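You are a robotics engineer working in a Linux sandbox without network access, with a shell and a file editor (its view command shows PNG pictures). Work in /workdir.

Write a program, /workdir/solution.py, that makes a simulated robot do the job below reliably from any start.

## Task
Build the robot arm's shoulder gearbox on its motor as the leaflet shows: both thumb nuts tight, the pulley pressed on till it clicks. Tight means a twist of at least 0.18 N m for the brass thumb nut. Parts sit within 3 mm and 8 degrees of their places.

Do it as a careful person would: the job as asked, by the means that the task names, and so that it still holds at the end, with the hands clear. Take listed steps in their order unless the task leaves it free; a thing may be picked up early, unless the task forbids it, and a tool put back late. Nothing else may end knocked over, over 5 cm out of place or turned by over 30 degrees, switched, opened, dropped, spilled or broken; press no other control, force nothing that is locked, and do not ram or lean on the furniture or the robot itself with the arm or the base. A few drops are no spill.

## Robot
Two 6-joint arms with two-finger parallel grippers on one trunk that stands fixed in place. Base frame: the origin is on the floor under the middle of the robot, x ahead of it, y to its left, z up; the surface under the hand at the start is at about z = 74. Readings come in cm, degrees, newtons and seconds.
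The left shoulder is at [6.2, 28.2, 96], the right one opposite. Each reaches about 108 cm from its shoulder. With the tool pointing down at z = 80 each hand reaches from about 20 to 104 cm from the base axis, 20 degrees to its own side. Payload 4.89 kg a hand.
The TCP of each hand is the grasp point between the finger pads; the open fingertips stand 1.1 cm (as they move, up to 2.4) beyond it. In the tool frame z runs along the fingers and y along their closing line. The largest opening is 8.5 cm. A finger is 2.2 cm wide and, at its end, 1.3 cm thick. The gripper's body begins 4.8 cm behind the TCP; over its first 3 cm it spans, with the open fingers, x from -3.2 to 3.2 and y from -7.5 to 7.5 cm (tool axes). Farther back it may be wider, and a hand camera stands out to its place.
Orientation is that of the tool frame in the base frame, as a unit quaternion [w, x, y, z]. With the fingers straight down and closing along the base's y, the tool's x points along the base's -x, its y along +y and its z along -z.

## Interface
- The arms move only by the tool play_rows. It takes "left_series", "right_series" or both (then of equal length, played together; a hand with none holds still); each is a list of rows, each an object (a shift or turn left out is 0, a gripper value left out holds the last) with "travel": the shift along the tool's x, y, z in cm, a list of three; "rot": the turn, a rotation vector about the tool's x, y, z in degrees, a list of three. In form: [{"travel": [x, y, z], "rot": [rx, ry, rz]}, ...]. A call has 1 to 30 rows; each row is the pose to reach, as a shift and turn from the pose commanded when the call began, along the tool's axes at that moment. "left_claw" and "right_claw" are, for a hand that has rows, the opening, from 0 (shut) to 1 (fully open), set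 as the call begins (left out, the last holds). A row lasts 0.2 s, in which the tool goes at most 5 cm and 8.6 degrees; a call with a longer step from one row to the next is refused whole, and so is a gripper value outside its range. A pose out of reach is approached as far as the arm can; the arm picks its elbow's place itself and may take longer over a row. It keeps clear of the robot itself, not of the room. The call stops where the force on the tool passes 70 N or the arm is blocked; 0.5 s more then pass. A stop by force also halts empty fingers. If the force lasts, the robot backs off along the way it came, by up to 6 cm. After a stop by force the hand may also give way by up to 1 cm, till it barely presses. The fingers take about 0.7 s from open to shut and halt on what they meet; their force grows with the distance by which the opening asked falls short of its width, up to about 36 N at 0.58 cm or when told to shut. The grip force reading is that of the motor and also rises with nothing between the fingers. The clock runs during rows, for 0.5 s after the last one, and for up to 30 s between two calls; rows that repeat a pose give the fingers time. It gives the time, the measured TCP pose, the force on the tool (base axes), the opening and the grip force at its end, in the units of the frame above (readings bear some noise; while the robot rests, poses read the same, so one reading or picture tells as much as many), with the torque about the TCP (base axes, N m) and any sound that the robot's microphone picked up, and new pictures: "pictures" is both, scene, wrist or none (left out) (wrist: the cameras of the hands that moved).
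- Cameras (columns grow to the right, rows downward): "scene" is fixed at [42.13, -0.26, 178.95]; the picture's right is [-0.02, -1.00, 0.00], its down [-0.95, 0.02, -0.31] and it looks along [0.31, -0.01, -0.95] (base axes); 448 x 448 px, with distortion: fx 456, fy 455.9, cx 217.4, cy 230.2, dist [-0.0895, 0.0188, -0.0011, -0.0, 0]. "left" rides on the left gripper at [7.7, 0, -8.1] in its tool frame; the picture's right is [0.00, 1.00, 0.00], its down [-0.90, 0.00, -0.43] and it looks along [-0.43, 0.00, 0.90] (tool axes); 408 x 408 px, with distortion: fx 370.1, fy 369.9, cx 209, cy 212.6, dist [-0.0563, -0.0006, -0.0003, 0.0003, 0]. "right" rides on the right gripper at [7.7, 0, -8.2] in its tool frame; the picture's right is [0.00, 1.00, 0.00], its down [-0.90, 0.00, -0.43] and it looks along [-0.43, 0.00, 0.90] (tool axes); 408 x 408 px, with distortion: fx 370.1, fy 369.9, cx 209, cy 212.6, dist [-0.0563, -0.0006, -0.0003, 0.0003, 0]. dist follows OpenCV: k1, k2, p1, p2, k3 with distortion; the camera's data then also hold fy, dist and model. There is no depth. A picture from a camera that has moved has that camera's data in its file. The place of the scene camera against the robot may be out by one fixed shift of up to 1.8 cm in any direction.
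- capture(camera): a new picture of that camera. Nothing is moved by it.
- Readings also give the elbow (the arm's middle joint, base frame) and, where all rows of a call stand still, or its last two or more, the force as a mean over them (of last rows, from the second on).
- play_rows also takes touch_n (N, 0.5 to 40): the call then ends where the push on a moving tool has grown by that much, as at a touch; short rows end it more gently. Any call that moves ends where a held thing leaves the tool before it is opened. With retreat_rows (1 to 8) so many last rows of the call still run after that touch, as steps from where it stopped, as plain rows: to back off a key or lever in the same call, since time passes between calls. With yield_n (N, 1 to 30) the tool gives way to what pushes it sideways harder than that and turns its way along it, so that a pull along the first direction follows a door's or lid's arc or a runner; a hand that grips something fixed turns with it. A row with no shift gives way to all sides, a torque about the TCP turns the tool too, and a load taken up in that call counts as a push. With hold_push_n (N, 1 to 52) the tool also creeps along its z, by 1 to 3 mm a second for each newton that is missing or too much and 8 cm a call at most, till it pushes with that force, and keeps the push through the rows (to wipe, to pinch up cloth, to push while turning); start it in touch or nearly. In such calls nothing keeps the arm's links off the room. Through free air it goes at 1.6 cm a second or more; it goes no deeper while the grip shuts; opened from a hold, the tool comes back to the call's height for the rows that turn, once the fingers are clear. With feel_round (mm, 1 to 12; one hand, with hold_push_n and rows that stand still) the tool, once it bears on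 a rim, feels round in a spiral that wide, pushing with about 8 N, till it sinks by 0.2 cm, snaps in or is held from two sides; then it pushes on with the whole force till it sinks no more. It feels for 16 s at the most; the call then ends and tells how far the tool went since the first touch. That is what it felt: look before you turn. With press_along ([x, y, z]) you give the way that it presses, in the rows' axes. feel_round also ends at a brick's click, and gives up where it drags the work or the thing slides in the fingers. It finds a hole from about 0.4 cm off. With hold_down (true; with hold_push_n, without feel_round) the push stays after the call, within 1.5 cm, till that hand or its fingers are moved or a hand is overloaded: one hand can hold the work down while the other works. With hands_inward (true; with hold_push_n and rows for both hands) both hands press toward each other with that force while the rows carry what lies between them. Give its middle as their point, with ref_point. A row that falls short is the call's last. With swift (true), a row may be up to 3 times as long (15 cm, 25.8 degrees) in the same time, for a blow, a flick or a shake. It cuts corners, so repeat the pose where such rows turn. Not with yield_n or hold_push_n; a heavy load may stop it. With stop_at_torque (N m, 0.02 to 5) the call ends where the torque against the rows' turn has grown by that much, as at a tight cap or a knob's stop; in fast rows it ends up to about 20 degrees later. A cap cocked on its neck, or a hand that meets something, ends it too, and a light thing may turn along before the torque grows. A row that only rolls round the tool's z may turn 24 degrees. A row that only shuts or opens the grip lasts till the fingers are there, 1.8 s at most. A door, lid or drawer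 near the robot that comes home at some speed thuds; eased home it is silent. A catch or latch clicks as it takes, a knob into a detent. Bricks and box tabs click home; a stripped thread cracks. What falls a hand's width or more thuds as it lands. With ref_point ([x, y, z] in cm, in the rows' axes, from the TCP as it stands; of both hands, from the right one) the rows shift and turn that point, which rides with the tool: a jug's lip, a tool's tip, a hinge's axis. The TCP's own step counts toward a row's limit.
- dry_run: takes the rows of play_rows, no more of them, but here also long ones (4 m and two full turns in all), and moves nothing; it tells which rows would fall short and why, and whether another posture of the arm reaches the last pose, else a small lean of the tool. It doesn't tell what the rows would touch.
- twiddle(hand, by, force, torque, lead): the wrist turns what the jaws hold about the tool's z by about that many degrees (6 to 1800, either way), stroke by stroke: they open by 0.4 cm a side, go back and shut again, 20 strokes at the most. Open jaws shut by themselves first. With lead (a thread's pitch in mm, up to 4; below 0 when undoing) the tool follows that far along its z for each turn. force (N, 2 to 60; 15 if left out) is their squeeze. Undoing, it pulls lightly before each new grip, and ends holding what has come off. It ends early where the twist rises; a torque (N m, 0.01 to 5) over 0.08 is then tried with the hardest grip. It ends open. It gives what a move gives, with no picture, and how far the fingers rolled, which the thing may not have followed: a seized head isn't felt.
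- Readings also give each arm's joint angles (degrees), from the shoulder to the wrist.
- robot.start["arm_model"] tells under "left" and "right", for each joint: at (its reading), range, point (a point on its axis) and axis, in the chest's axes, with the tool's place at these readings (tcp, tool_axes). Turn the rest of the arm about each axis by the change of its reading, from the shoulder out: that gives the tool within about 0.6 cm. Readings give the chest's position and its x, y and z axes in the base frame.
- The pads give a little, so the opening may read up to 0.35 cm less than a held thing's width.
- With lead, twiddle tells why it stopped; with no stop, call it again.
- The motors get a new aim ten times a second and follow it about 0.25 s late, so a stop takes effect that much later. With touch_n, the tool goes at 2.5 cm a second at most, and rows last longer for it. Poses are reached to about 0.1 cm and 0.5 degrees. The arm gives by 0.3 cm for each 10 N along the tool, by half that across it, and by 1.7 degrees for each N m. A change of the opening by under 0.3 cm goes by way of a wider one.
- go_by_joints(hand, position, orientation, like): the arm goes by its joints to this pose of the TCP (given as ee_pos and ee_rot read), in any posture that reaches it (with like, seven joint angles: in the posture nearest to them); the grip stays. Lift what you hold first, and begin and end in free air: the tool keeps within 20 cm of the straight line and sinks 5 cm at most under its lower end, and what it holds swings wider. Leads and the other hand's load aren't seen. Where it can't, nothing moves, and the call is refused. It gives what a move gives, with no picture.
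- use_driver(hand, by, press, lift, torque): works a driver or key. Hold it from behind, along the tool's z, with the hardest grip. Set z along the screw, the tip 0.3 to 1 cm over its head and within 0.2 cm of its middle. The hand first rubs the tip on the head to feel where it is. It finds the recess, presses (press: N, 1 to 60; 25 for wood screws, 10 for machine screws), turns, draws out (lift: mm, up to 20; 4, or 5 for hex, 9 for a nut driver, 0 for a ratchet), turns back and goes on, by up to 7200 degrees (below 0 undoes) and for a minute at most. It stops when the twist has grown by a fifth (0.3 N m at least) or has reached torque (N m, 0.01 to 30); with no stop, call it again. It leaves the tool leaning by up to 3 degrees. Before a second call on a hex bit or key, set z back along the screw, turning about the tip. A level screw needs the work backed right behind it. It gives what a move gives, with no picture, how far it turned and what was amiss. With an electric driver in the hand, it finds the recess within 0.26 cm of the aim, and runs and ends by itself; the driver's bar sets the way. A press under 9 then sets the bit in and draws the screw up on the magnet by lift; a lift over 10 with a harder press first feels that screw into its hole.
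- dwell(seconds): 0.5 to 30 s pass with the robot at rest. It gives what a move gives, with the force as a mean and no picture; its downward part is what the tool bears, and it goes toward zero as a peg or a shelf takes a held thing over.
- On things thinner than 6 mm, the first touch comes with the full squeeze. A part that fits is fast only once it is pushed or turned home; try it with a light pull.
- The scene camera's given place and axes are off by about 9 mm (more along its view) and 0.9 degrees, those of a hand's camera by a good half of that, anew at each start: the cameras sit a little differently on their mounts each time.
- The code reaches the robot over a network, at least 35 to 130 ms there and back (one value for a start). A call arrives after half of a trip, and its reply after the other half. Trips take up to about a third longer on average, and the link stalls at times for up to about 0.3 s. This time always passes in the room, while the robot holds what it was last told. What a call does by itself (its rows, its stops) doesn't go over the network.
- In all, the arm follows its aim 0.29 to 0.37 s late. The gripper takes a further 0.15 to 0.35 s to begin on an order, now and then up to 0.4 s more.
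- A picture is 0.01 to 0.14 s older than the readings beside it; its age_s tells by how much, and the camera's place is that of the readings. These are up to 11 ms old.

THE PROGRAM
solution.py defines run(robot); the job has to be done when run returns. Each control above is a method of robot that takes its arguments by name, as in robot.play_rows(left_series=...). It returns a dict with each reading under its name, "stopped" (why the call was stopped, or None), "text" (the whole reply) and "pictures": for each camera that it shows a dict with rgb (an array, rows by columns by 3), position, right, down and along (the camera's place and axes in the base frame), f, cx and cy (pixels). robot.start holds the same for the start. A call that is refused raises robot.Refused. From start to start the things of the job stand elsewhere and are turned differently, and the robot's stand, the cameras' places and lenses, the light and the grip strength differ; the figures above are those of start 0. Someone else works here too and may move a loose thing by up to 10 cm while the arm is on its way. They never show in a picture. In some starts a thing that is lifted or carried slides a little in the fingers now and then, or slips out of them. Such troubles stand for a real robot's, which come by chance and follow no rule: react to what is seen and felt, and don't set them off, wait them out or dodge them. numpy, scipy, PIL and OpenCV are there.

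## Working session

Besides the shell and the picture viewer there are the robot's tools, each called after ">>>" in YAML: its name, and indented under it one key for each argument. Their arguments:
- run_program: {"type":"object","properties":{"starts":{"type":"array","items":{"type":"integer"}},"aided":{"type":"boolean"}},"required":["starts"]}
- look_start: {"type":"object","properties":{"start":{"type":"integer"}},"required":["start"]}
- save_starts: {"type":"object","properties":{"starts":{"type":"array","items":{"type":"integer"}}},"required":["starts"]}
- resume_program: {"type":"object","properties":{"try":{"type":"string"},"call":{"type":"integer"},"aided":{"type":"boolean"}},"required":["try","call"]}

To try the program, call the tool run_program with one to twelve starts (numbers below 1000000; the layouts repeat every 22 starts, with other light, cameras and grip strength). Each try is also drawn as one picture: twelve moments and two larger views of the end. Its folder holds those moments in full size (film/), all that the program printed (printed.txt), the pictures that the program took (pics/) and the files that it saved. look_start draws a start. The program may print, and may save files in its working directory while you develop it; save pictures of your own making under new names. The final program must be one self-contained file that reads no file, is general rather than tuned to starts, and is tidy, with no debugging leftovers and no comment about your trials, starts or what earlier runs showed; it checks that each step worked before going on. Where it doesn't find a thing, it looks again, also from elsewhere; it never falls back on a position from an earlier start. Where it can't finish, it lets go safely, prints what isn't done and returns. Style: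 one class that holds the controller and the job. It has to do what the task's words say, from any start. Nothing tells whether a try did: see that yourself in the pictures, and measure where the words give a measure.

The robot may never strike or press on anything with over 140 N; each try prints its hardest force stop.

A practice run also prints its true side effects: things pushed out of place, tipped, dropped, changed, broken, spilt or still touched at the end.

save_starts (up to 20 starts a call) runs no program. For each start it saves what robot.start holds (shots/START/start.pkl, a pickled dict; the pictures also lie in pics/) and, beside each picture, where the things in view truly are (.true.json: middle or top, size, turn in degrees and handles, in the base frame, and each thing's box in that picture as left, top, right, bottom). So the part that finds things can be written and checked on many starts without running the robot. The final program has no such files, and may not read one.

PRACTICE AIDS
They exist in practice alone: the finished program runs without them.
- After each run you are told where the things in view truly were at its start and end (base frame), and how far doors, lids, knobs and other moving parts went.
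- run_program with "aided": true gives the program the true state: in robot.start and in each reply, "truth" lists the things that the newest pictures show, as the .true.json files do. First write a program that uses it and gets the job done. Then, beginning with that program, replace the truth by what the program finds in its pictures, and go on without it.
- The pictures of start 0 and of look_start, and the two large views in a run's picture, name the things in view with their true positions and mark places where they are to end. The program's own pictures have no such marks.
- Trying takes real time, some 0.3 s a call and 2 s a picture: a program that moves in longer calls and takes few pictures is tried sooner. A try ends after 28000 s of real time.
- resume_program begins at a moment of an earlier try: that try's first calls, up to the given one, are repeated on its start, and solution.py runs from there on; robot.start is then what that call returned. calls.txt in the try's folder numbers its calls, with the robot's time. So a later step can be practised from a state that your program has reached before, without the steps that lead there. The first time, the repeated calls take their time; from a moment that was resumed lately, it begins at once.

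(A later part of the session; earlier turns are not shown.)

```bash
cd /workdir/dev; ls; wc -l a_head.py b_parts.py c_class.py d_stock.py e_job.py; cat a_head.py b_parts.py
```

```text
W0.pkl
a_head.py
b_parts.py
base.py
build.sh
c_class.py
cal1.py
col.py
collect.py
core.py
d_stock.py
det.py
digest.py
drops.py
e_job.py
edit.py
geo.py
geo2.py
geo3.py
good1
harness.py
mock.py
mont.py
old
old2
old3
old4
old5
p1.py
p2.py
p3.py
p4.py
rot.py
sv.py
t1.py
t10.py
t11.py
t12.py
t13.py
t14.py
t15.py
t16.py
t17.py
t18.py
t19.py
t2.py
t20.py
t21.py
t22.py
t23.py
t24.py
t25.py
t26.py
t27.py
t28.py
t3.py
t4.py
t5.py
t6.py
t7.py
t8.py
t9.py
truth.py
vis.py
x1.py
x10.py
x11.py
x12.py
x13.py
x14.py
x2.py
x3.py
x4.py
x5.py
x6.py
x7.py
x8.py
x9.py
  147 a_head.py
  356 b_parts.py
  323 c_class.py
  228 d_stock.py
  472 e_job.py
 1526 total
"""Builds the shoulder gearbox on its motor, following the leaflet. Units: cm, degrees, N."""
from itertools import product
from types import SimpleNamespace as Record

import cv2
import numpy as np
from scipy import ndimage
from scipy.optimize import least_squares
from scipy.spatial import cKDTree
from scipy.spatial.distance import cdist
from scipy.spatial.transform import Rotation

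HANDS = ("left", "right")
UP = np.array([0.0, 0.0, 1.0])
TABLE_Z = 74.0

# The arm: shoulder-to-wrist length in use, the wrist's offsets, and the last joint's range in use.
ARM_LENGTH, WRIST_SIDE, WRIST_STEP, TOOL_LENGTH, ROLL_RANGE = 81.0, 13.4, 10.0, 24.2, 166.0
WRIST_RADIUS, CARRY_STEP = 6.5, 2.0
FULL_OPENING, JITTER, COMPLIANCE = 8.5, 0.055, np.array([0.015, 0.015, 0.03])
TOOL_DOWN = np.diag([-1.0, 1.0, -1.0])
CAMERA_PLACE = np.array([7.7, 0.0, -8.1])
CAMERA_AXES = Rotation.from_euler("zy", [90.0, -25.52], degrees=True).as_matrix()

# The motor. Heights count from the top of its plate, angles from the direction of its cam.
PLATE_HEIGHT, CAM_OFFSET, RING_RADIUS, HOLE_RADIUS, STUD_RADIUS = 6.4, 0.3, 3.2, 0.63, 5.8
CAM_TIP, STANDOFF_TOP, COVER_TOP, BOSS_TOP, STUD_TOP, SHAFT_TOP = 1.9, 2.4, 3.0, 4.0, 4.3, 6.0
PIN_FOOT, ROTOR_FOOT, BEARING_FOOT, PULLEY_FOOT = -1.0, 0.45, 3.35, 4.78
THREAD_LENGTH, THREAD_PITCH, NUT_TORQUES = 0.75, 0.125, (0.3, 0.3, 0.3, 0.25, 0.25, 0.22, 0.22, 0.2)
BASE_HEIGHT, BLOCK_HEIGHT = 1.0, 1.5
SIXTHS = np.arange(6) * 60.0


def turn(axis, degrees):
    return Rotation.from_euler(axis, degrees, degrees=True).as_matrix()


def spin(vector):
    """The rotation matrix of a rotation vector in degrees."""
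    return Rotation.from_rotvec(vector, degrees=True).as_matrix()


def spin_of(matrix):
    return Rotation.from_matrix(matrix).as_rotvec(degrees=True)


def attitude(yaw, lean=0.0):
    """The tool's axes. A negative lean points the fingers away from the camera's side."""
    return turn("z", yaw) @ turn("y", lean) @ TOOL_DOWN


def wrap(angle, period=360.0):
    return (angle + period / 2) % period - period / 2


def polar(radius, angle, z=0.0):
    radius, angle, z = np.broadcast_arrays(radius, np.radians(angle), z)
    return np.stack([radius * np.cos(angle), radius * np.sin(angle), z], -1)


def unit(vector):
    return vector / np.linalg.norm(vector, axis=-1, keepdims=True)


def fingertip(opening):
    """How far the fingertips stand beyond the TCP."""
    return float(np.interp(opening, [0.0, 1.7, 3.46, 5.13, 6.82, 8.5], [2.39, 2.42, 2.33, 2.08, 1.68, 1.1]))


def hand_boxes(opening, inner=None):
    """The hand as boxes (low corner, high corner) in the tool frame; y stands for both sides."""
    half, tip = opening / 2, fingertip(opening)
    gap = half if inner is None else inner / 2
    return np.array([
        [[-1.1, gap, tip - 4.0], [1.1, half + 1.35, fingertip(2 * gap)]],
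        [[-1.5, gap, tip - 6.5], [1.5, half + 3.1, tip - 4.0]],
        [[-1.7, 5.3, -9.5], [1.7, 7.5, -3.2]],
        [[-2.2, 0.0, -10.0], [2.2, 7.5, -4.8]],
        [[-5.7, 0.0, -13.0], [9.8, 2.0, -8.1]],
        [[-5.0, 0.0, -32.0], [5.0, 5.0, -10.0]],
    ])


def circles(centres, radius, count, outward=True):
    """Points on level circles, and their normals."""
    normals = polar(1.0, np.arange(count) * 360.0 / count)
    centres = np.reshape(centres, (-1, 1, 3)).astype(float)
    points = (centres + radius * normals).reshape(-1, 3)
    return points, np.tile(normals if outward else -normals, (len(centres), 1))


def project(view, points):
    """Pixels of points of the base frame."""
    local = (np.asarray(points) - view.position) @ view.axes
    depth = np.maximum(local[..., 2], 0.1)
    x, y = np.clip(local[..., 0] / depth, -1.5, 1.5), np.clip(local[..., 1] / depth, -1.5, 1.5)
    k1, k2, p1, p2, k3 = view.dist
    r = x * x + y * y
    gain = 1 + r * (k1 + r * (k2 + r * k3))
    u = x * gain + 2 * p1 * x * y + p2 * (r + 2 * x * x)
    v = y * gain + p1 * (r + 2 * y * y) + 2 * p2 * x * y
    return np.stack([u, v], -1) * view.focal + view.centre


def sample(image, pixels):
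    return ndimage.map_coordinates(image, [pixels[..., 1], pixels[..., 0]], order=1, mode="nearest")


def find_edges(view, image, points, normals, reach, ridge=False):
    """Near each model point, the pixel where the image falls most steeply along the normal
    (or peaks, for a ridge). Gives the pixels, the normals in the picture and the contrasts."""
    pixels = project(view, points)
    tangent = unit(project(view, points + 0.01 * np.cross(UP, normals)) - pixels)
    across = np.stack([tangent[:, 1], -tangent[:, 0]], -1)
    across *= np.sign(((project(view, points + 0.01 * normals) - pixels) * across).sum(1))[:, None]
    steps = np.arange(-reach - 3, reach + 3.01, 0.25)
    profile = sample(image, pixels[:, None] + steps[None, :, None] * across[:, None])
    if ridge:
        response = -64 * ndimage.gaussian_filter1d(profile, 6, axis=1, order=2, mode="nearest")
    else:
        response = -4 * ndimage.gaussian_filter1d(profile, 3, axis=1, order=1, mode="nearest")
    best, each = response[:, 12:-12].argmax(1) + 12, np.arange(len(points))
    before, peak, after = (response[each, best + k] for k in (-1, 0, 1))
    good = (peak >= before) & (peak >= after) & (peak > 0) & (sample(view.clear, pixels) > 0.99)
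    shift = steps[best] + good * 0.125 * (before - after) / np.minimum(before - 2 * peak + after, -1e-9)
    return pixels + shift[:, None] * across, across, peak * good


def level_grid(centre, half, cell):
    """A square of points on a level plane, indexed by x and y."""
    ticks = np.arange(-round(half / cell), round(half / cell) + 1) * cell
    x, y = np.meshgrid(ticks, ticks, indexing="ij")
    return np.asarray(centre) + np.stack([x, y, 0 * x], -1)


def largest(mask):
    """The largest connected piece of a mask."""
    labels, count = ndimage.label(mask)
    return labels == 1 + np.argmax(np.bincount(labels.ravel(), minlength=2)[1:])


def convex(mask):
    """The convex hull of a mask."""
    hull = cv2.convexHull(cv2.findNonZero(mask.astype(np.uint8)))
    return cv2.fillConvexPoly(np.zeros(mask.shape, np.uint8), hull, 1) > 0


def joined(*outlines):
    return tuple(np.concatenate(arrays) for arrays in zip(*outlines))


def lozenge(middle, end, z):
    """The outline of the cover or of the motor's plate: a middle circle tapering to two ends."""
    flank = np.degrees(np.arccos((middle - end) / STUD_RADIUS))
    share = np.linspace(0.0, 1.0, 8)[1:-1, None]
    points, normals = [], []
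    for angle in np.arange(0.0, 360.0, 15.0):
        at_end = abs(wrap(angle, 180.0)) < flank
        centre = [np.sign(np.cos(np.radians(angle))) * STUD_RADIUS * at_end, 0.0, z]
        points.append([centre + polar(end if at_end else middle, angle)])
        normals.append([polar(1.0, angle)])
    for angle in (flank, -flank, 180 + flank, 180 - flank):
        tip = polar(end, angle, z) + [np.sign(np.cos(np.radians(angle))) * STUD_RADIUS, 0.0, 0.0]
        points.append(share * tip + (1 - share) * polar(middle, angle, z))
        normals.append(np.tile(polar(1.0, angle), (len(share), 1)))
    return np.concatenate(points), np.concatenate(normals)


def lobes(z):
    """The outline of the six-lobed disc: a cycloid less the radius of the ring pins."""
    t = np.arange(72) * 5.0
    path = polar(RING_RADIUS, t, z) + polar(CAM_OFFSET, 7 * t)
    normals = unit(polar(RING_RADIUS, t) + polar(7 * CAM_OFFSET, 7 * t))
    return path - 0.68 * normals, normals


def bar(length, width, z):
    """The outline of a rectangle that lies along x."""
    sides = [([x, s * width / 2, z], [0.0, s, 0.0]) for x in np.linspace(-0.42, 0.42, 10) * length for s in (1, -1)]
    ends = [([s * length / 2, y, z], [s, 0.0, 0.0]) for y in np.linspace(-0.3, 0.3, 6) * width for s in (1, -1)]
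    return tuple(np.array(column) for column in zip(*(sides + ends)))


def column(x, radius, low, high):
    """Points on an upright cylinder that stands at x."""
    heights = np.linspace(low, high, int((high - low) / 0.7) + 2)
    return circles([[x, 0.0, z] for z in heights], radius, int(8 + 8 * radius))[0]


def slab(length, width, low, high):
    """Points on the bottom and the top of a box that lies along x."""
    x, y = (np.linspace(-size / 2, size / 2, int(size / 0.7) + 2) for size in (length, width))
    return np.stack(np.meshgrid(x, y, [low, high]), -1).reshape(-1, 3)


def upright(colours, radius, width, grip, face, body, **changes):
    """A kind of loose part; its place is the middle of its foot. Its face is matched in the colours, from the score
    least on. Its body, and its shape as the tint shows it, are made of convex pieces; period is the turn that makes
    it look the same. The fingers close on width, with their tips grip over the foot and up to slack off its middle,
    in the direction across if that is given. It can slide so far down the fingers and still be held."""
    usual = dict(colours=colours, radius=radius, width=width, grip=grip, face=face, body=body, shape=body, tilt=0.0,
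                 foot=np.zeros(3), tint=colours[0], least=0.55, period=0, across=None, slack=0.7, slide=0.8)
    return Record(**{**usual, **changes})


def tipped(kind, tilt, pivot, grip, back, then, **changes):
    """The part tilted about its y axis, with the point pivot of its axis over its place. Taken at back along its
    x axis and turned in the air, it is set down as the kind then."""
    spec, axes = PARTS[kind], turn("y", tilt)
    foot = -pivot * axes[:, 2] * [1.0, 1.0, 0.0] - (np.concatenate(spec.body) @ axes[2]).min() * UP
    body = [foot + piece @ axes.T for piece in spec.body]
    pose = dict(tilt=tilt, foot=foot, body=body, shape=body[:1], grip=grip, back=back, then=then, face=None,
                radius=np.linalg.norm(np.concatenate(body)[:, :2], axis=1).max(),
                period=0 if tilt == 180 else 360, across=None if tilt == 180 else 90.0)
    return Record(**{**vars(spec), **pose, **changes})


PARTS = {
    "cover": upright(["white"], 7.0, 3.4, 0.8, least=0.6, period=180,
                     face=joined(lozenge(4.1, 1.2, 0.6), circles(polar(STUD_RADIUS, [0, 180], 0.6), 0.47, 16, False)),
                     body=[np.r_[lozenge(4.1, 1.2, 0.0)[0], lozenge(4.1, 1.2, 0.6)[0]], column(0, 1.7, 0.6, 1.6)]),
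    "pulley": upright(["white"], 2.1, 4.2, 0.5, period=60,
                      face=joined(circles([0, 0, 1.8], 2.1, 72), circles(polar(1.15, SIXTHS, 1.8), 0.2, 6, False)),
                      body=[column(0, 2.1, 0.0, 1.8)], shape=[column(0, 2.1, 1.5, 1.8)]),
    "disc": upright(["orange", "lit orange"], 2.8, 5.1, 0.3, least=0.5, period=60, across=30.0,
                    face=joined(lobes(1.2), circles([0, 0, 1.2], 1.03, 24, False),
                                circles(polar(1.7, SIXTHS, 1.2), 0.52, 12, False)),
                    body=[np.r_[lobes(0.0)[0], lobes(1.2)[0]]]),
    "rotor": upright(["teal"], 2.2, 1.2, 2.6, face=circles([0, 0, 1.4], 2.2, 48), shape=[column(0, 2.2, 0.8, 1.4)],
                     body=[column(0, 2.2, 0.8, 1.4), column(0, 1.9, 0.0, 0.8), column(0, 0.6, 1.4, 5.5)], slide=2.7),
    "nut": upright(["brass"], 1.4, 2.8, 0.4, face=circles([0, 0, 1.4], 1.35, 48), shape=[column(0, 1.4, 1.2, 1.4)],
                   body=[column(0, 1.4, 0.4, 1.4), column(0, 0.8, 0.0, 0.4)]),
    "bearing": upright(["red"], 1.0, 2.0, 0.5, face=circles([0, 0, 1.3], 0.81, 36),
                       body=[column(0, 1.0, 0.0, 1.3)], shape=[column(0, 0.95, 1.2, 1.3)]),
    "pin": upright(["steel", "white"], 0.6, 1.2, 2.45, least=0.8, face=circles([0, 0, 3.36], 0.54, 32),
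                   body=[column(0, 0.6, 0.0, 3.4)], shape=[column(0, 0.6, 3.3, 3.4)], tint="glint"),
}
PARTS.update({
    "lying pin": tipped("pin", 90, 1.7, 0.2, 0.7, "pin", colours=["steel"], least=0.55, period=180, slack=1.3,
                        face=bar(3.4, 0.95, 0.9), shape=[slab(3.3, 0.7, 0.9, 1.0)]),
    "lying bearing": tipped("bearing", 90, 0.65, 0.2, 0.9, "bearing", tint="glint", period=180,
                            shape=[slab(1.3, 1.1, 1.6, 1.7)]),
    "lying nut": tipped("nut", 90, 0.9, 0.2, 0.7, "nut"),
    "lying pulley": tipped("pulley", 90, 0.9, 0.7, 0.7, "pulley", tint="bright"),
    "lying rotor": tipped("rotor", 113, 3.8, 0.2, 0.0, "rotor"),
    "leaning rotor": tipped("rotor", 57, 3.8, 2.0, 0.0, "rotor"),
    "inverted nut": tipped("nut", 180, 0.0, 0.2, 0.2, "lying nut", face=circles([0, 0, 1.0], 1.35, 48)),
    "inverted pulley": tipped("pulley", 180, 0.0, 0.2, 0.0, "lying pulley", face=circles([0, 0, 1.8], 2.1, 72)),
})
BY_ITS_ENDS = Record(width=3.4, grip=0.75, across=0.0, period=180, slack=0.7)
NEEDED = {"bearing": 2, "disc": 1, "pin": 7, "rotor": 1, "cover": 1, "nut": 2, "pulley": 1}
MOTOR_POSTS = [column(0, 0.3, 0.0, CAM_TIP)] + [
    column(x, *size) for x in (STUD_RADIUS, -STUD_RADIUS) for size in ((0.7, 0.0, STANDOFF_TOP), (0.4, STANDOFF_TOP, STUD_TOP))]
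MOTOR_BODY = MOTOR_POSTS + [
    np.concatenate([lozenge(4.5, 1.3, z)[0] for z in (0.0, -0.8, -1.6)]),
    column(0, 4.0, -PLATE_HEIGHT, 0.0), slab(16.0, 11.2, -PLATE_HEIGHT, BASE_HEIGHT - PLATE_HEIGHT)]
UNDER_PLATE = np.concatenate([lozenge(4.5, 1.3, z)[0] for z in np.arange(-5.4, -1.6, 0.8)])
SHADES = {"steel": (1, 0, 0), "white": (1, 0, 0), "orange": (1, 0, -0.5), "brass": (1, 0, -1), "teal": (-1, 1.5, -0.5),
          "red": (2, -2, 0)}
CELL = 0.15
LEANS = (0.0, -10.0, -20.0, -30.0, 20.0, 30.0, 40.0, 50.0, 58.0)


def placed(points, thing):
    """Points of a thing's own frame in the base frame."""
    return thing.place + points @ turn("z", thing.yaw).T


def depth_in(mask):
    """How far each cell of the table's grid lies inside the mask; below 0 outside."""
    return CELL * (ndimage.distance_transform_edt(mask) - ndimage.distance_transform_edt(~mask))


def family(kind):
    """The name of a part, whichever way up it is."""
    return kind.split()[-1]


def kinds_of(name):
    """The ways in which a part may lie that differ in their outline."""
    return [kind for kind, spec in PARTS.items() if family(kind) == name and spec.tilt != 180]


def margin(kind):
    """How far inside the table's mat a part must be: the white rim round it looks like a lying pin."""
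    return 0.8 if kind == "lying pin" else -1.0


def height_of(kind):
    return np.concatenate(PARTS[kind].body)[:, 2].max()


def covers(piece, point):
    """Whether a convex piece lies over or under the point."""
    hull = cv2.convexHull(piece[:, :2].astype(np.float32))
    return cv2.pointPolygonTest(hull, (float(point[0]), float(point[1])), False) > 0


def ramp(value, zero, one):
    return np.clip((value - zero) / (one - zero), 0.0, 1.0)


def sort_colours(view):
    """The view, with masks of its colours as judged against the table's."""
    rgb = view.rgb + 4.0
    bluish = (rgb[..., 2] > 1.25 * rgb[..., 0]) & (rgb[..., 2] > rgb[..., 1]) & (view.clear > 0)
    view.table = np.median(rgb[bluish], 0) if bluish.sum() > 2000 else np.float32([92.0, 120.0, 145.0])
    red, green, blue = np.moveaxis(np.log(cv2.GaussianBlur(rgb, (0, 0), 0.8) / view.table), -1, 0)
    warm, verdant = red - blue, green - (red + blue) / 2
    grey = ramp(warm, 0.15, 0.35) * ramp(warm, 0.85, 0.7) * ramp(abs(verdant + 0.03), 0.13, 0.08)
    orange = ramp(warm, 1.0, 1.2) * ramp(verdant, 0.02, -0.05)
    masks = {
        "table": ramp(abs(warm), 0.2, 0.12) * ramp(abs(verdant), 0.12, 0.07),
        "steel": grey * ramp(red, -0.35, -0.1),
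        "bright": grey * ramp(red, -0.08, 0.12),
        "glint": grey * ramp(red, -0.25, -0.05) * ramp(red - ndimage.grey_opening(red, 23), 0.18, 0.38),
        "white": grey * ramp(red, 0.15, 0.35),
        "orange": orange,
        "lit orange": orange * ramp(red, 0.15, 0.4),
        "brass": ramp(warm, 0.8, 1.1) * ramp(verdant, 0.1, 0.18),
        "teal": ramp(warm, 0.1, -0.1) * ramp(verdant, 0.12, 0.25),
        "red": ramp(warm, 0.25, 0.45) * ramp(warm, 1.4, 1.1) * ramp(verdant, -0.06, -0.13),
        "wood": ramp(warm, 0.7, 0.85) * ramp(warm, 1.45, 1.25) * ramp(abs(verdant - 0.02), 0.14, 0.09),
    }
    view.masks = {colour: mask.astype(np.float16) for colour, mask in masks.items()}
    view.unclaimed = view.clear.copy()
    return view


def stencil(kind, yaw, cell):
    """A filter that answers 1 where the part's face lies, turned by the yaw."""
    spec = PARTS[kind]
    points, normals = (array @ turn("z", yaw).T for array in spec.face)
    middle = int((spec.radius + 0.9) / cell)
    kernel = np.zeros((2 * middle + 1,) * 2, np.float32)
    taps = ((0.0, 1.0), (-0.48, -0.5), (0.48, -0.5)) if kind == "bearing" else ((-0.22, 1.0), (0.25, -1.0))
    for offset, weight in taps:
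        at = (points + offset * normals)[:, :2] / cell + middle
        low, rest = np.floor(at).astype(int), at % 1.0
        for corner in ((0, 0), (0, 1), (1, 0), (1, 1)):
            np.add.at(kernel, tuple((low + corner).T), weight * (1 - abs(rest - corner)).prod(1) / len(points))
    return kernel


def overlay(views, grid, colours):
    """The colours' masks at the grid's points, as a mean over the views that see them, and the views' weight."""
    total, weight = np.zeros((len(colours),) + grid.shape[:2], np.float32), np.zeros(grid.shape[:2], np.float32)
    for view in views:
        u, v = np.moveaxis(project(view, grid).astype(np.float32), -1, 0)
        steep = -unit(grid - view.position)[..., 2]
        seen = cv2.remap(view.unclaimed, u, v, cv2.INTER_NEAREST) * ramp(steep, 0.5, 1.0).astype(np.float32) ** 2
        weight += seen
        for layer, colour in zip(total, colours):
            layer += seen * cv2.remap(view.masks[colour].astype(np.float32), u, v, cv2.INTER_LINEAR)
    return total / np.maximum(weight, 1e-3), weight


def match(views, kind, grid, cell):
    """How well a part of the kind, standing at each of the grid's points, explains the views; and its yaw."""
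    spec = PARTS[kind]
    masks, _ = overlay(views, grid + spec.face[0][0, 2] * UP, spec.colours)
    best, best_yaw = np.full(grid.shape[:2], -1.0, np.float32), np.zeros(grid.shape[:2])
    for yaw in np.arange(0.0, max(spec.period, 1), 4.0):
        kernel = stencil(kind, yaw, cell)
        score = np.max([cv2.filter2D(mask, -1, kernel, borderType=cv2.BORDER_CONSTANT) for mask in masks], 0)
        best_yaw[score > best] = yaw
        best = np.maximum(best, score)
    return best, best_yaw


def silhouette(view, pieces):
    """The pixels that convex pieces cover."""
    mask = np.zeros(view.clear.shape, np.uint8)
    for piece in filter(len, pieces):
        cv2.fillConvexPoly(mask, cv2.convexHull(project(view, piece).round().astype(np.int32)), 1)
    return mask


def claim(views, thing, body):
    """Keeps the outline of a known thing out of all later matches in these views."""
    for view in views:
        view.unclaimed *= 1 - silhouette(view, [placed(piece, thing) for piece in body])


def traces(views, kind, grid, heights):
    """Points over the grid at which two views or more show the tint of a part of the kind, the plainest first."""
    spec, cell = PARTS[kind], grid[1, 0, 0] - grid[0, 0, 0]
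    spread = 0.4 * np.ptp(spec.shape[0][:, :2], axis=0).min() / cell
    volume = []
    for height in heights:
        layers = [overlay([view], grid + height * UP, [spec.tint]) for view in views]
        layers = np.sort([ndimage.gaussian_filter(masks[0] * (weight > 0.1), spread) for masks, weight in layers], 0)
        volume.append(layers[-2] * (1.0 + layers.mean(0)))
    volume = np.array(volume)
    peaks = np.argwhere((volume == ndimage.maximum_filter(volume, (9, 11, 11))) & (volume > 0.1))
    return [grid[i, j] + heights[k] * UP for k, i, j in sorted(peaks, key=lambda peak: -volume[tuple(peak)])]


def fit_shape(views, kind, point):
    """Moves and turns a part about the point till its shape best covers what has its tint in the views."""
    spec = PARTS[kind]
    middle = np.concatenate(spec.shape).mean(0)
    window = point + column(0, PARTS[family(kind)].radius + 1.7, -1.0, 1.0)
    patches = []
    for view in views:
        tinted = cv2.morphologyEx(view.masks[spec.tint] * view.unclaimed, cv2.MORPH_CLOSE, np.ones((3, 3), np.uint8))
        patches.append(ndimage.binary_fill_holes(tinted > 0.4) * silhouette(view, [window]))

    def part_at(values):
        return Record(kind=kind, place=values[:3] - turn("z", values[3]) @ middle, yaw=values[3])

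    def overlap(values):
        pieces = [placed(piece, part_at(values)) for piece in spec.shape]
        drawn = [silhouette(view, pieces) & (view.unclaimed > 0) for view in views]
        return (sum(np.count_nonzero(a & b) for a, b in zip(drawn, patches))
                / max(1, sum(np.count_nonzero(a | b) for a, b in zip(drawn, patches))))

    fits = []
    for first in np.arange(0.0, max(spec.period, 1), 180.0):
        values = max((np.r_[point, first + yaw] for yaw in np.arange(0.0, min(max(spec.period, 1), 180), 15.0)), key=overlap)
        score = overlap(values)
        for step in (0.5, 0.25, 0.12, 0.06):
            moves = step * np.diag([1.0, 1.0, 2.0, 24.0])[:4 if spec.period else 3]
            while True:
                best, at = max(((overlap(at), at) for at in values + np.r_[moves, -moves]), key=lambda pair: pair[0])
                if best <= score:
                    break
                score, values = best, at
        fits.append(Record(**vars(part_at(values)), score=score))
    return max(fits, key=lambda part: part.score)


def measure(view, kind, place, yaw):
    """Fits a part's face to the edges in the view. Gives place, yaw and the share of the outline that fits."""
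    spec = PARTS[kind]
    points, normals = spec.face
    shade = 100.0 * view.rgb / view.table @ SHADES[spec.colours[0]]

    def outline(values):
        return placed(points + values[3] * normals, Record(place=np.r_[values[:2], place[2]], yaw=values[2]))

    def misfit(values):
        errors = ((project(view, outline(values)) - pixels) * across).sum(1) * weight
        return np.r_[errors, values[:2] - place[:2], (values[2] - yaw) * (0.01 if spec.period else 100.0), values[3] * 10.0]

    values = np.r_[place[:2], yaw, 0.0]
    for reach in (4.0, 2.5, 1.5):
        pixels, across, contrast = find_edges(view, shade, outline(values), normals @ turn("z", values[2]).T, reach,
                                              ridge=kind == "bearing")
        weight = np.clip(contrast / max(np.percentile(contrast, 75), 1e-6), 0.0, 1.0)
        values = least_squares(misfit, values, loss="soft_l1", f_scale=0.4).x
    share = np.mean((weight > 0.15) & (abs(misfit(values)[:-4]) < 0.8 * weight))
    return np.r_[values[:2], place[2]], values[2], share


def sight(view, kind, place, reach):
    """The best match for a part within the reach of a place, with its score, measured."""
    grid = level_grid(place, PARTS[kind].radius + reach + 1.5, 0.1)
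    score, yaws = match([view], kind, grid, 0.1)
    score[np.linalg.norm(grid - place, axis=2) > reach] = -1.0
    cell = np.unravel_index(score.argmax(), score.shape)
    place, yaw, share = measure(view, kind, grid[cell], yaws[cell])
    return Record(kind=kind, place=place, yaw=yaw, score=score[cell], share=share)


def is_inverted(view, part):
    """Whether a nut shows the edge of its hub, or a pulley the side without small holes."""
    name = family(part.kind)
    radii = {"nut": 0.65, "pulley": 0.95}[name] + np.linspace(0.0, 0.4, 9)[:, None]
    shade = sample(view.rgb[..., 0], project(view, part.place + polar(radii, np.arange(72) * 5.0, height_of(name))))
    return bool(np.percentile(shade, 3) < 0.85 * np.median(shade)) == (name == "nut")


def clearance(points, position, axes, boxes):
    """The least distance from the hand's boxes to the points that stand higher than its lowest corner."""
    tips = np.array([[x, 0.0, boxes[0, 1, 2]] for x in (-1.1, 1.1)])
    local = (points[points[:, 2] > (position + tips @ axes.T)[:, 2].min() - 0.05] - position) @ axes
    local[:, 1] = abs(local[:, 1])
    outside = np.maximum(boxes[:, None, 0] - local, local - boxes[:, None, 1])
    return np.min(np.linalg.norm(np.maximum(outside, 0.0), axis=2) + np.minimum(outside.max(2), 0.0), initial=9.0)


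def grip_pose(hold, place, yaw, lean=0.0):
    """The tool's pose when it holds a part that stands at the place. A leant tool holds by its lowest corner."""
    axes, along = attitude(yaw, lean), np.clip(-lean / 42.0, -1.0, 1.0)
    height = hold.grip + (1.1 - abs(along)) * abs(np.sin(np.radians(lean)))
    return place + height * UP - axes @ [along, 0.0, fingertip(hold.width)], axes


def find_drive_pins(view, foot):
    """The turn of a held rotor that is seen from the side, and how far it beats any other turn."""
    side = unit(np.cross(UP, foot - view.position))
    slope = np.linalg.norm([ndimage.gaussian_filter(np.log(layer + 20.0), 0.9, order=(0, 1))
                            for layer in np.moveaxis(view.rgb, -1, 0)], axis=0)
    yaws = np.arange(0.0, 60.0, 0.25)
    flanks = np.array([edge * side + z * UP for edge in (-0.19, 0.19) for z in (0.15, 0.3, 0.45, 0.6)])
    points = foot + polar(1.7, yaws[:, None] + np.arange(6) * 60.0)[:, :, None] + flanks
    score = np.max([np.sqrt(sample(slope, project(view, points + shift * side + lift * UP))).mean((1, 2))
                    for shift in np.arange(-0.3, 0.31, 0.02) for lift in np.arange(-0.3, 0.31, 0.1)], 0)
    yaw = yaws[score.argmax()]
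    return yaw, score.max() / score[abs(wrap(yaws - yaw, 60.0)) > 6.0].max()
```

```bash
cd /workdir/dev; cat c_class.py
```

```text
class Unfinished(Exception):
    """A step could not be done."""


class Mishap(Exception):
    """Something got in the way of a step, which may be tried again."""


class GearboxJob:
    """The controller of both arms and the job."""

    def __init__(self, robot):
        self.robot = robot
        self.now = robot.start
        chest = np.array(self.now["chest position"])
        self.shoulder = {h: chest + self.now["arm_model"][h]["point"][0] for h in HANDS}
        self.aim = {h: self.pose(h) for h in HANDS}
        self.doubt = {h: 1.0 for h in HANDS}
        self.mount = {h: np.zeros(6) for h in HANDS}
        self.table_z = TABLE_Z
        self.working = "left"
        self.motor = self.table = self.block = self.fixtures = self.held = None
        self.parts, self.fitted, self.setbacks = [], [], []
        self.clicked = self.slid = False
        self.cruise = TABLE_Z + 19.5

    # ------------------------------------------------------------------ arms

    def order(self, control, /, **arguments):
        """Runs one of the robot's controls and takes up its readings."""
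        try:
            self.now = control(**arguments)
        except self.robot.Refused as refusal:
            raise Mishap(f"a call was refused: {refusal}") from refusal
        self.clicked |= any(sound in self.now["text"] for sound in ("snap", "click"))

    def pose(self, hand):
        w, x, y, z = self.now[hand + "_ee_rot"]
        return np.array(self.now[hand + "_ee_pos"]), Rotation.from_quat([x, y, z, w]).as_matrix()

    def opening(self, hand):
        return self.now[hand + "_grip_width"]

    def bearing_of(self, hand, point):
        """The heading of the arm's plane when its wrist is over the point."""
        dx, dy = (point - self.shoulder[hand])[:2]
        side = np.arcsin(WRIST_SIDE / max(np.hypot(dx, dy), 20.0))
        return np.degrees(np.arctan2(dy, dx) + (side if hand == "left" else -side))

    def wrist(self, hand, position, axes):
        """At a tool pose: the middle of the wrist's first joint, its axis, and the link that leaves it."""
        centre = position - TOOL_LENGTH * axes[:, 2]
        normal = polar(1.0, self.bearing_of(hand, centre) + 90)
        link = unit(np.cross(axes[:, 2], normal))
        return centre - WRIST_STEP * link, normal, link

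    def arm_state(self, hand, position, axes):
        """The shoulder-to-wrist distance and the wrist's roll at a tool pose."""
        joint, normal, link = self.wrist(hand, position, axes)
        span = joint - self.shoulder[hand]
        stretch = np.linalg.norm(span - (span @ normal) * normal)
        return stretch, np.degrees(np.arctan2(link @ axes[:, 1], -link @ axes[:, 0]))

    def reaches(self, hand, position, axes):
        stretch, roll = self.arm_state(hand, position, axes)
        return stretch <= ARM_LENGTH and abs(roll) <= ROLL_RANGE

    def ease(self, hand, position, axes, pivot):
        """The pose, leant about the pivot just far enough for the arm to reach it."""
        hinge = polar(1.0, self.bearing_of(hand, position) - 90)
        for angle in np.arange(0.0, 50.0, 0.25):
            lean = spin(hinge * angle)
            eased = pivot + lean @ (position - pivot), lean @ axes
            if self.arm_state(hand, *eased)[0] <= ARM_LENGTH:
                break
        return eased

    def force(self, hand):
        return np.array(self.now[hand + "_force"])

    def unloaded(self, hand):
        """The pose that the tool would take if nothing pushed on it."""
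        position, axes = self.pose(hand)
        give = axes @ (self.force(hand) @ axes * COMPLIANCE)
        return position - give, spin(-1.7 * np.array(self.now[hand + "_ft_torque"])) @ axes

    def play(self, hand, poses, opening=None, **options):
        """Goes through the poses, a row each. Tells whether it got to the last without a touch."""
        for first in range(0, len(poses), 30):
            origin, frame = self.aim[hand]
            part = poses[first:first + 30]
            options[hand + "_series"] = [
                {"travel": (frame.T @ (p - origin)).tolist(), "rot": spin_of(frame.T @ r).tolist()} for p, r in part]
            if opening is not None:
                options[hand + "_claw"] = float(np.clip(opening / FULL_OPENING, 0.0, 1.0))
            self.order(self.robot.play_rows, **options)
            position, axes = self.unloaded(hand)
            goal, length = part[-1][0], np.linalg.norm(part[-1][0] - origin)
            if self.now["stopped"] and length > 0.05:
                goal = origin + (goal - origin) * ((position - origin) @ (goal - origin)) / length ** 2
            # The commanded pose drifts with the length of a call, and the tool jitters about it.
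            self.doubt[hand] += (0.04 * length) ** 2 + (np.linalg.norm(position - goal) > 0.3)
            trust = self.doubt[hand] / (self.doubt[hand] + JITTER ** 2)
            self.doubt[hand] *= 1.0 - trust
            self.aim[hand] = goal + trust * (position - goal), axes
            if self.held and self.opening(self.held.hand) < self.held.width - 0.5:
                raise Mishap(f"the {self.held.kind} slipped out of the fingers")
            if self.now["stopped"] and "touch_n" not in options:
                raise Mishap(self.now["stopped"])
            if self.now["stopped"]:
                return False
        return True

    def call(self, control, hand, /, **arguments):
        """Runs a control that finds its own way, and takes up the pose in which it ends."""
        self.order(control, **arguments)
        self.aim[hand], self.doubt[hand] = self.unloaded(hand), 1.0

    def angles(self, hand, position, axes):
        """Yaw, lean and side lean of a pose, the yaw counted the way that the wrist can roll."""
        angles = Rotation.from_matrix(axes @ TOOL_DOWN).as_euler("ZYX", degrees=True)
        heading = self.bearing_of(hand, position)
        angles[0] = heading + wrap(angles[0] - heading)
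        return angles

    def line(self, hand, start, goal, step):
        """Poses along the straight way to the goal, leant about the held part's foot where they are out of reach."""
        (origin, frame), (position, axes) = start, goal
        pivot = self.held.offset if self.held and self.held.hand == hand else np.zeros(3)
        first, last = self.angles(hand, origin, frame), self.angles(hand, position, axes)
        count = max(1, np.ceil(np.linalg.norm(position - origin) / step), np.ceil(np.linalg.norm(last - first) / 7.5))
        while True:
            poses = [(origin, frame)]
            for share in np.arange(1, count + 1) / count:
                r = Rotation.from_euler("ZYX", first + share * (last - first), degrees=True).as_matrix() @ TOOL_DOWN
                p = origin + share * (position - origin)
                poses.append(self.ease(hand, p, r, p + r @ pivot))
            if all(np.linalg.norm(q - p) < 4.8 and np.linalg.norm(spin_of(r.T @ s)) < 8.3
                   for (p, r), (q, s) in zip(poses, poses[1:])):
                return poses[1:]
            count = np.ceil(count * 1.3)

    def move(self, hand, position, axes=None, step=4.0, **options):
        axes = self.aim[hand][1] if axes is None else axes
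        return self.play(hand, self.line(hand, self.aim[hand], (position, axes), step), **options)

    def creep(self, hand, position, axes=None, touch=5.0, **options):
        """Goes to the pose in short calls, which are exact. Tells whether it got there untouched."""
        start = self.aim[hand][0]
        count = max(1, int(np.ceil(np.linalg.norm(position - start) / 0.55)))
        for left in range(count - 1, -1, -1):
            goal = position + UP * (start - position)[2] * left / count
            if not self.move(hand, goal, axes, step=0.2, touch_n=touch, **options) or self.force(hand)[2] > touch:
                return False
        return True

    def travel(self, hand, position, axes, height, **options):
        """Goes up to the height, across, and down to the pose."""
        origin, frame = self.aim[hand]
        height = max(height, position[2])
        if origin[2] < height - 0.5:
            self.move(hand, np.r_[origin[:2], height], frame)
        self.move(hand, np.r_[position[:2], height], axes, **options)
        if position[2] < height:
            self.move(hand, position, axes)

    def park(self, hand):
        home = self.shoulder[hand] + [46.0, 14.0 if hand == "left" else -14.0, 4.0]
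        if np.linalg.norm(self.aim[hand][0] - home) > 2.0:
            self.travel(hand, home, attitude(0.0), self.cruise)

    def use(self, hand):
        """Clears the way for this hand."""
        self.park("right" if hand == "left" else "left")
        self.working = hand

    # --------------------------------------------------------------- cameras

    def look(self, hand):
        """A picture from the hand's camera, with the tool's pose at that moment."""
        self.order(self.robot.play_rows, **{hand + "_series": [{}]}, pictures="wrist")
        picture = self.now["pictures"][hand]
        told = Rotation.from_matrix(np.array([picture[k] for k in ("right", "down", "along")]).T).as_matrix()
        view = Record(hand=hand, rgb=picture["rgb"].astype(np.float32), dist=picture["dist"],
                      focal=np.array([picture["f"], picture["fy"]]), centre=np.array([picture["cx"], picture["cy"]]),
                      tcp=self.pose(hand)[0], tool=told @ CAMERA_AXES.T, opening=self.opening(hand))
        self.place_camera(view, self.mount[hand])
        self.mask_fingers(view)
        return view

    @staticmethod
    def place_camera(view, mount):
        view.position = view.tcp + view.tool @ (CAMERA_PLACE + mount[:3])
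        view.axes = view.tool @ CAMERA_AXES @ spin(mount[3:])

    @staticmethod
    def mask_fingers(view):
        """Sets view.clear: 1 where the picture shows neither the fingers nor its own border."""
        view.clear = np.zeros(view.rgb.shape[:2], np.float32)
        view.clear[3:-3, 3:-3] = 1.0
        for box in hand_boxes(view.opening)[:2]:
            corners = np.array([[x, y, z] for x in box[:, 0] for y in box[:, 1] for z in box[:, 2]])
            for side in (1, -1):
                pixels = project(view, view.tcp + (corners * [1, side, 1]) @ view.tool.T)
                cv2.fillConvexPoly(view.clear, cv2.convexHull(pixels.round().astype(np.int32)), 0.0)
        view.clear = cv2.erode(view.clear, np.ones((5, 5), np.uint8))

    def facing(self, hand, target, distance, yaw, lean):
        """The tool pose in which the camera faces the target."""
        axes = attitude(yaw, lean)
        position = target - axes @ (CAMERA_PLACE + self.mount[hand][:3] + distance * CAMERA_AXES[:, 2])
        return self.ease(hand, position, axes, target)

    # ----------------------------------------------------------------- motor

    def on_motor(self, radius=0.0, angle=0.0, z=0.0):
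        return self.motor.place + polar(radius, self.motor.yaw + angle, z)

    def spot_motor(self, view, centre, half):
        """The best match for the motor's plate near the centre: score and place."""
        cell = 0.12
        grid = level_grid(centre, half + 7.0, cell)
        pixels = project(view, grid)
        seen = sample(view.clear, pixels) > 0.99
        red, green, blue = (sample(view.rgb[..., k], pixels) + 8.0 for k in range(3))
        level = np.median(view.rgb.mean(2))
        brass = ndimage.uniform_filter(seen * (np.minimum(red, 1.3 * green) > 1.5 * blue) * 1.0, 7)
        dark = seen * (red + green + blue < 3.2 * level) * (abs(np.log(red / blue)) < 0.3) * 1.0
        distance = np.linalg.norm(level_grid([0, 0, 0], 3.6, cell), axis=2)
        band = ((distance > 1.6) & (distance < 3.6)) * 1.0
        score = np.minimum(brass / 0.5, 1.0) * cv2.filter2D(dark, -1, band / band.sum()) ** 2
        score[np.abs(grid - centre).max(2) > half] = 0.0
        return score.max(), grid[np.unravel_index(score.argmax(), score.shape)]

    def match_plate(self, view, place, yaws, half):
        """Slides and turns the ring of holes over the picture. Gives contrast, place and yaw."""
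        shade = np.log(cv2.GaussianBlur(view.rgb.mean(2), (0, 0), 1.2) + 8.0)
        cell = 0.08
        grid = level_grid(place, half + 4.4, cell)
        plane = sample(shade, project(view, grid))
        distance = np.linalg.norm(level_grid([0, 0, 0], 0.96, cell), axis=2)
        inside, rim = (distance < 0.52) * 1.0, ((distance > 0.72) & (distance < 0.95)) * 1.0
        contrast = np.clip(cv2.filter2D(plane, -1, rim / rim.sum() - inside / inside.sum()), -0.25, 0.25)
        middle, count = len(grid) // 2, round(half / cell)
        best = (-np.inf, None, None)
        for yaw in yaws:
            offsets = np.round(polar(RING_RADIUS / cell, yaw + np.arange(7) * 360 / 7)[:, :2]).astype(int) + middle
            score = np.mean([contrast[i - count:i + count + 1, j - count:j + count + 1] for i, j in offsets], 0)
            score = ndimage.gaussian_filter(score, 1.5)
            if score.max() > best[0]:
                i, j = np.unravel_index(score.argmax(), score.shape)
                best = score.max(), grid[middle - count + i, middle - count + j], yaw
        return best

    def find_motor(self):
        """Looks over the table for the motor, then from close by for the way that it is turned."""
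        for x, y in ((80, 8), (80, -16), (80, 30), (92, 0), (70, 0)):
            hand = "left" if y >= 0 else "right"
            self.use(hand)
            centre = np.array([x, y, self.table_z + PLATE_HEIGHT])
            self.travel(hand, *self.facing(hand, centre, 40.0, 0.0, 0.0), self.table_z + 22.0, opening=FULL_OPENING)
            score, place = self.spot_motor(self.look(hand), centre, 20.0)
            if score < 0.4:
                continue
            hand = self.nearest(place)
            self.use(hand)
            self.travel(hand, *self.facing(hand, place, 24.0, 0.0, 0.0), self.table_z + 20.0, opening=FULL_OPENING)
            view = self.look(hand)
            contrast, place, yaw = self.match_plate(view, place, np.arange(0.0, 360 / 7, 2.0), 2.5)
            if contrast < 0.1:
                continue
            yaws = yaw + np.arange(7) * 360 / 7
            red = cv2.GaussianBlur(view.rgb[..., 0], (0, 0), 2.0)
            shine = [np.min([sample(red, project(view, place + polar(r, a, np.linspace(2.4, 4.0, 6)))).mean()
                             for r in (STUD_RADIUS, -STUD_RADIUS)]) for a in yaws]
            self.motor = Record(place=place, yaw=wrap(yaws[np.argmax(shine)]))
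            return hand
        raise Unfinished("the motor was not found")

    def calibrate(self, first):
        """Looks at the motor's holes from many sides, then solves for both camera mounts and the motor."""
        views = []
        for hand in sorted(HANDS, key=lambda h: h != first):
            self.use(hand)
            heading = self.bearing_of(hand, self.motor.place)
            for distance, yaw, lean in ((26, 0, 0), (20, 0, -25), (20, 70, 0), (20, 140, 0), (22, 60, 18),
                                        (17, 0, 10), (20, -70, 0), (20, -140, 0), (22, -60, -18)):
                position, axes = self.facing(hand, self.motor.place, distance, heading + yaw, lean)
                self.travel(hand, position, axes, self.motor.place[2] + 9.0, opening=FULL_OPENING)
                view = self.look(hand)
                contrast, place, yaw = self.match_plate(view, self.motor.place, self.motor.yaw + np.arange(-3, 4), 2.2)
                if contrast > 0.1:
                    view.holes = project(view, place + polar(RING_RADIUS, yaw + np.arange(7) * 360 / 7))
                    views.append(view)
                    self.adjust(views, 0)
            if sum(view.hand == hand for view in views) < 5:
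                raise Unfinished(f"the {hand} camera could not be calibrated")
        for reach in (3.0, 2.0, 1.5):
            self.adjust(views, reach)
        self.table_z = self.motor.place[2] - PLATE_HEIGHT

    def adjust(self, views, reach):
        """One least-squares fit of mounts and motor: to the holes' middles, or with a reach to their rims."""
        def holes(values):
            return values[12:15] + polar(RING_RADIUS, values[15] + np.arange(7) * 360 / 7)

        def misfit(values):
            rims = circles(holes(values), values[16], 24)[0]
            errors = [values[:12] * 0.3, [(values[14] - TABLE_Z - PLATE_HEIGHT) * 20.0, values[16] - HOLE_RADIUS]]
            for view, (pixels, across, contrast) in zip(views, edges):
                self.place_camera(view, values[:6] if view.hand == "left" else values[6:12])
                if reach:
                    errors.append(((project(view, rims) - pixels) * across).sum(1) * (contrast > 1.0))
                else:
                    errors.append((project(view, holes(values)) - view.holes).ravel() * 0.5)
            return np.concatenate(errors)

        values = np.r_[self.mount["left"], self.mount["right"], self.motor.place, self.motor.yaw, HOLE_RADIUS]
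        model = circles(holes(values), HOLE_RADIUS, 24, outward=False)
        edges = [find_edges(view, view.rgb.mean(2), *model, reach) for view in views]
        values = least_squares(misfit, values, loss="soft_l1", f_scale=0.5, x_scale="jac", ftol=1e-5).x
        self.mount = {"left": values[:6], "right": values[6:12]}
        self.motor = Record(place=values[12:15], yaw=values[15])
```

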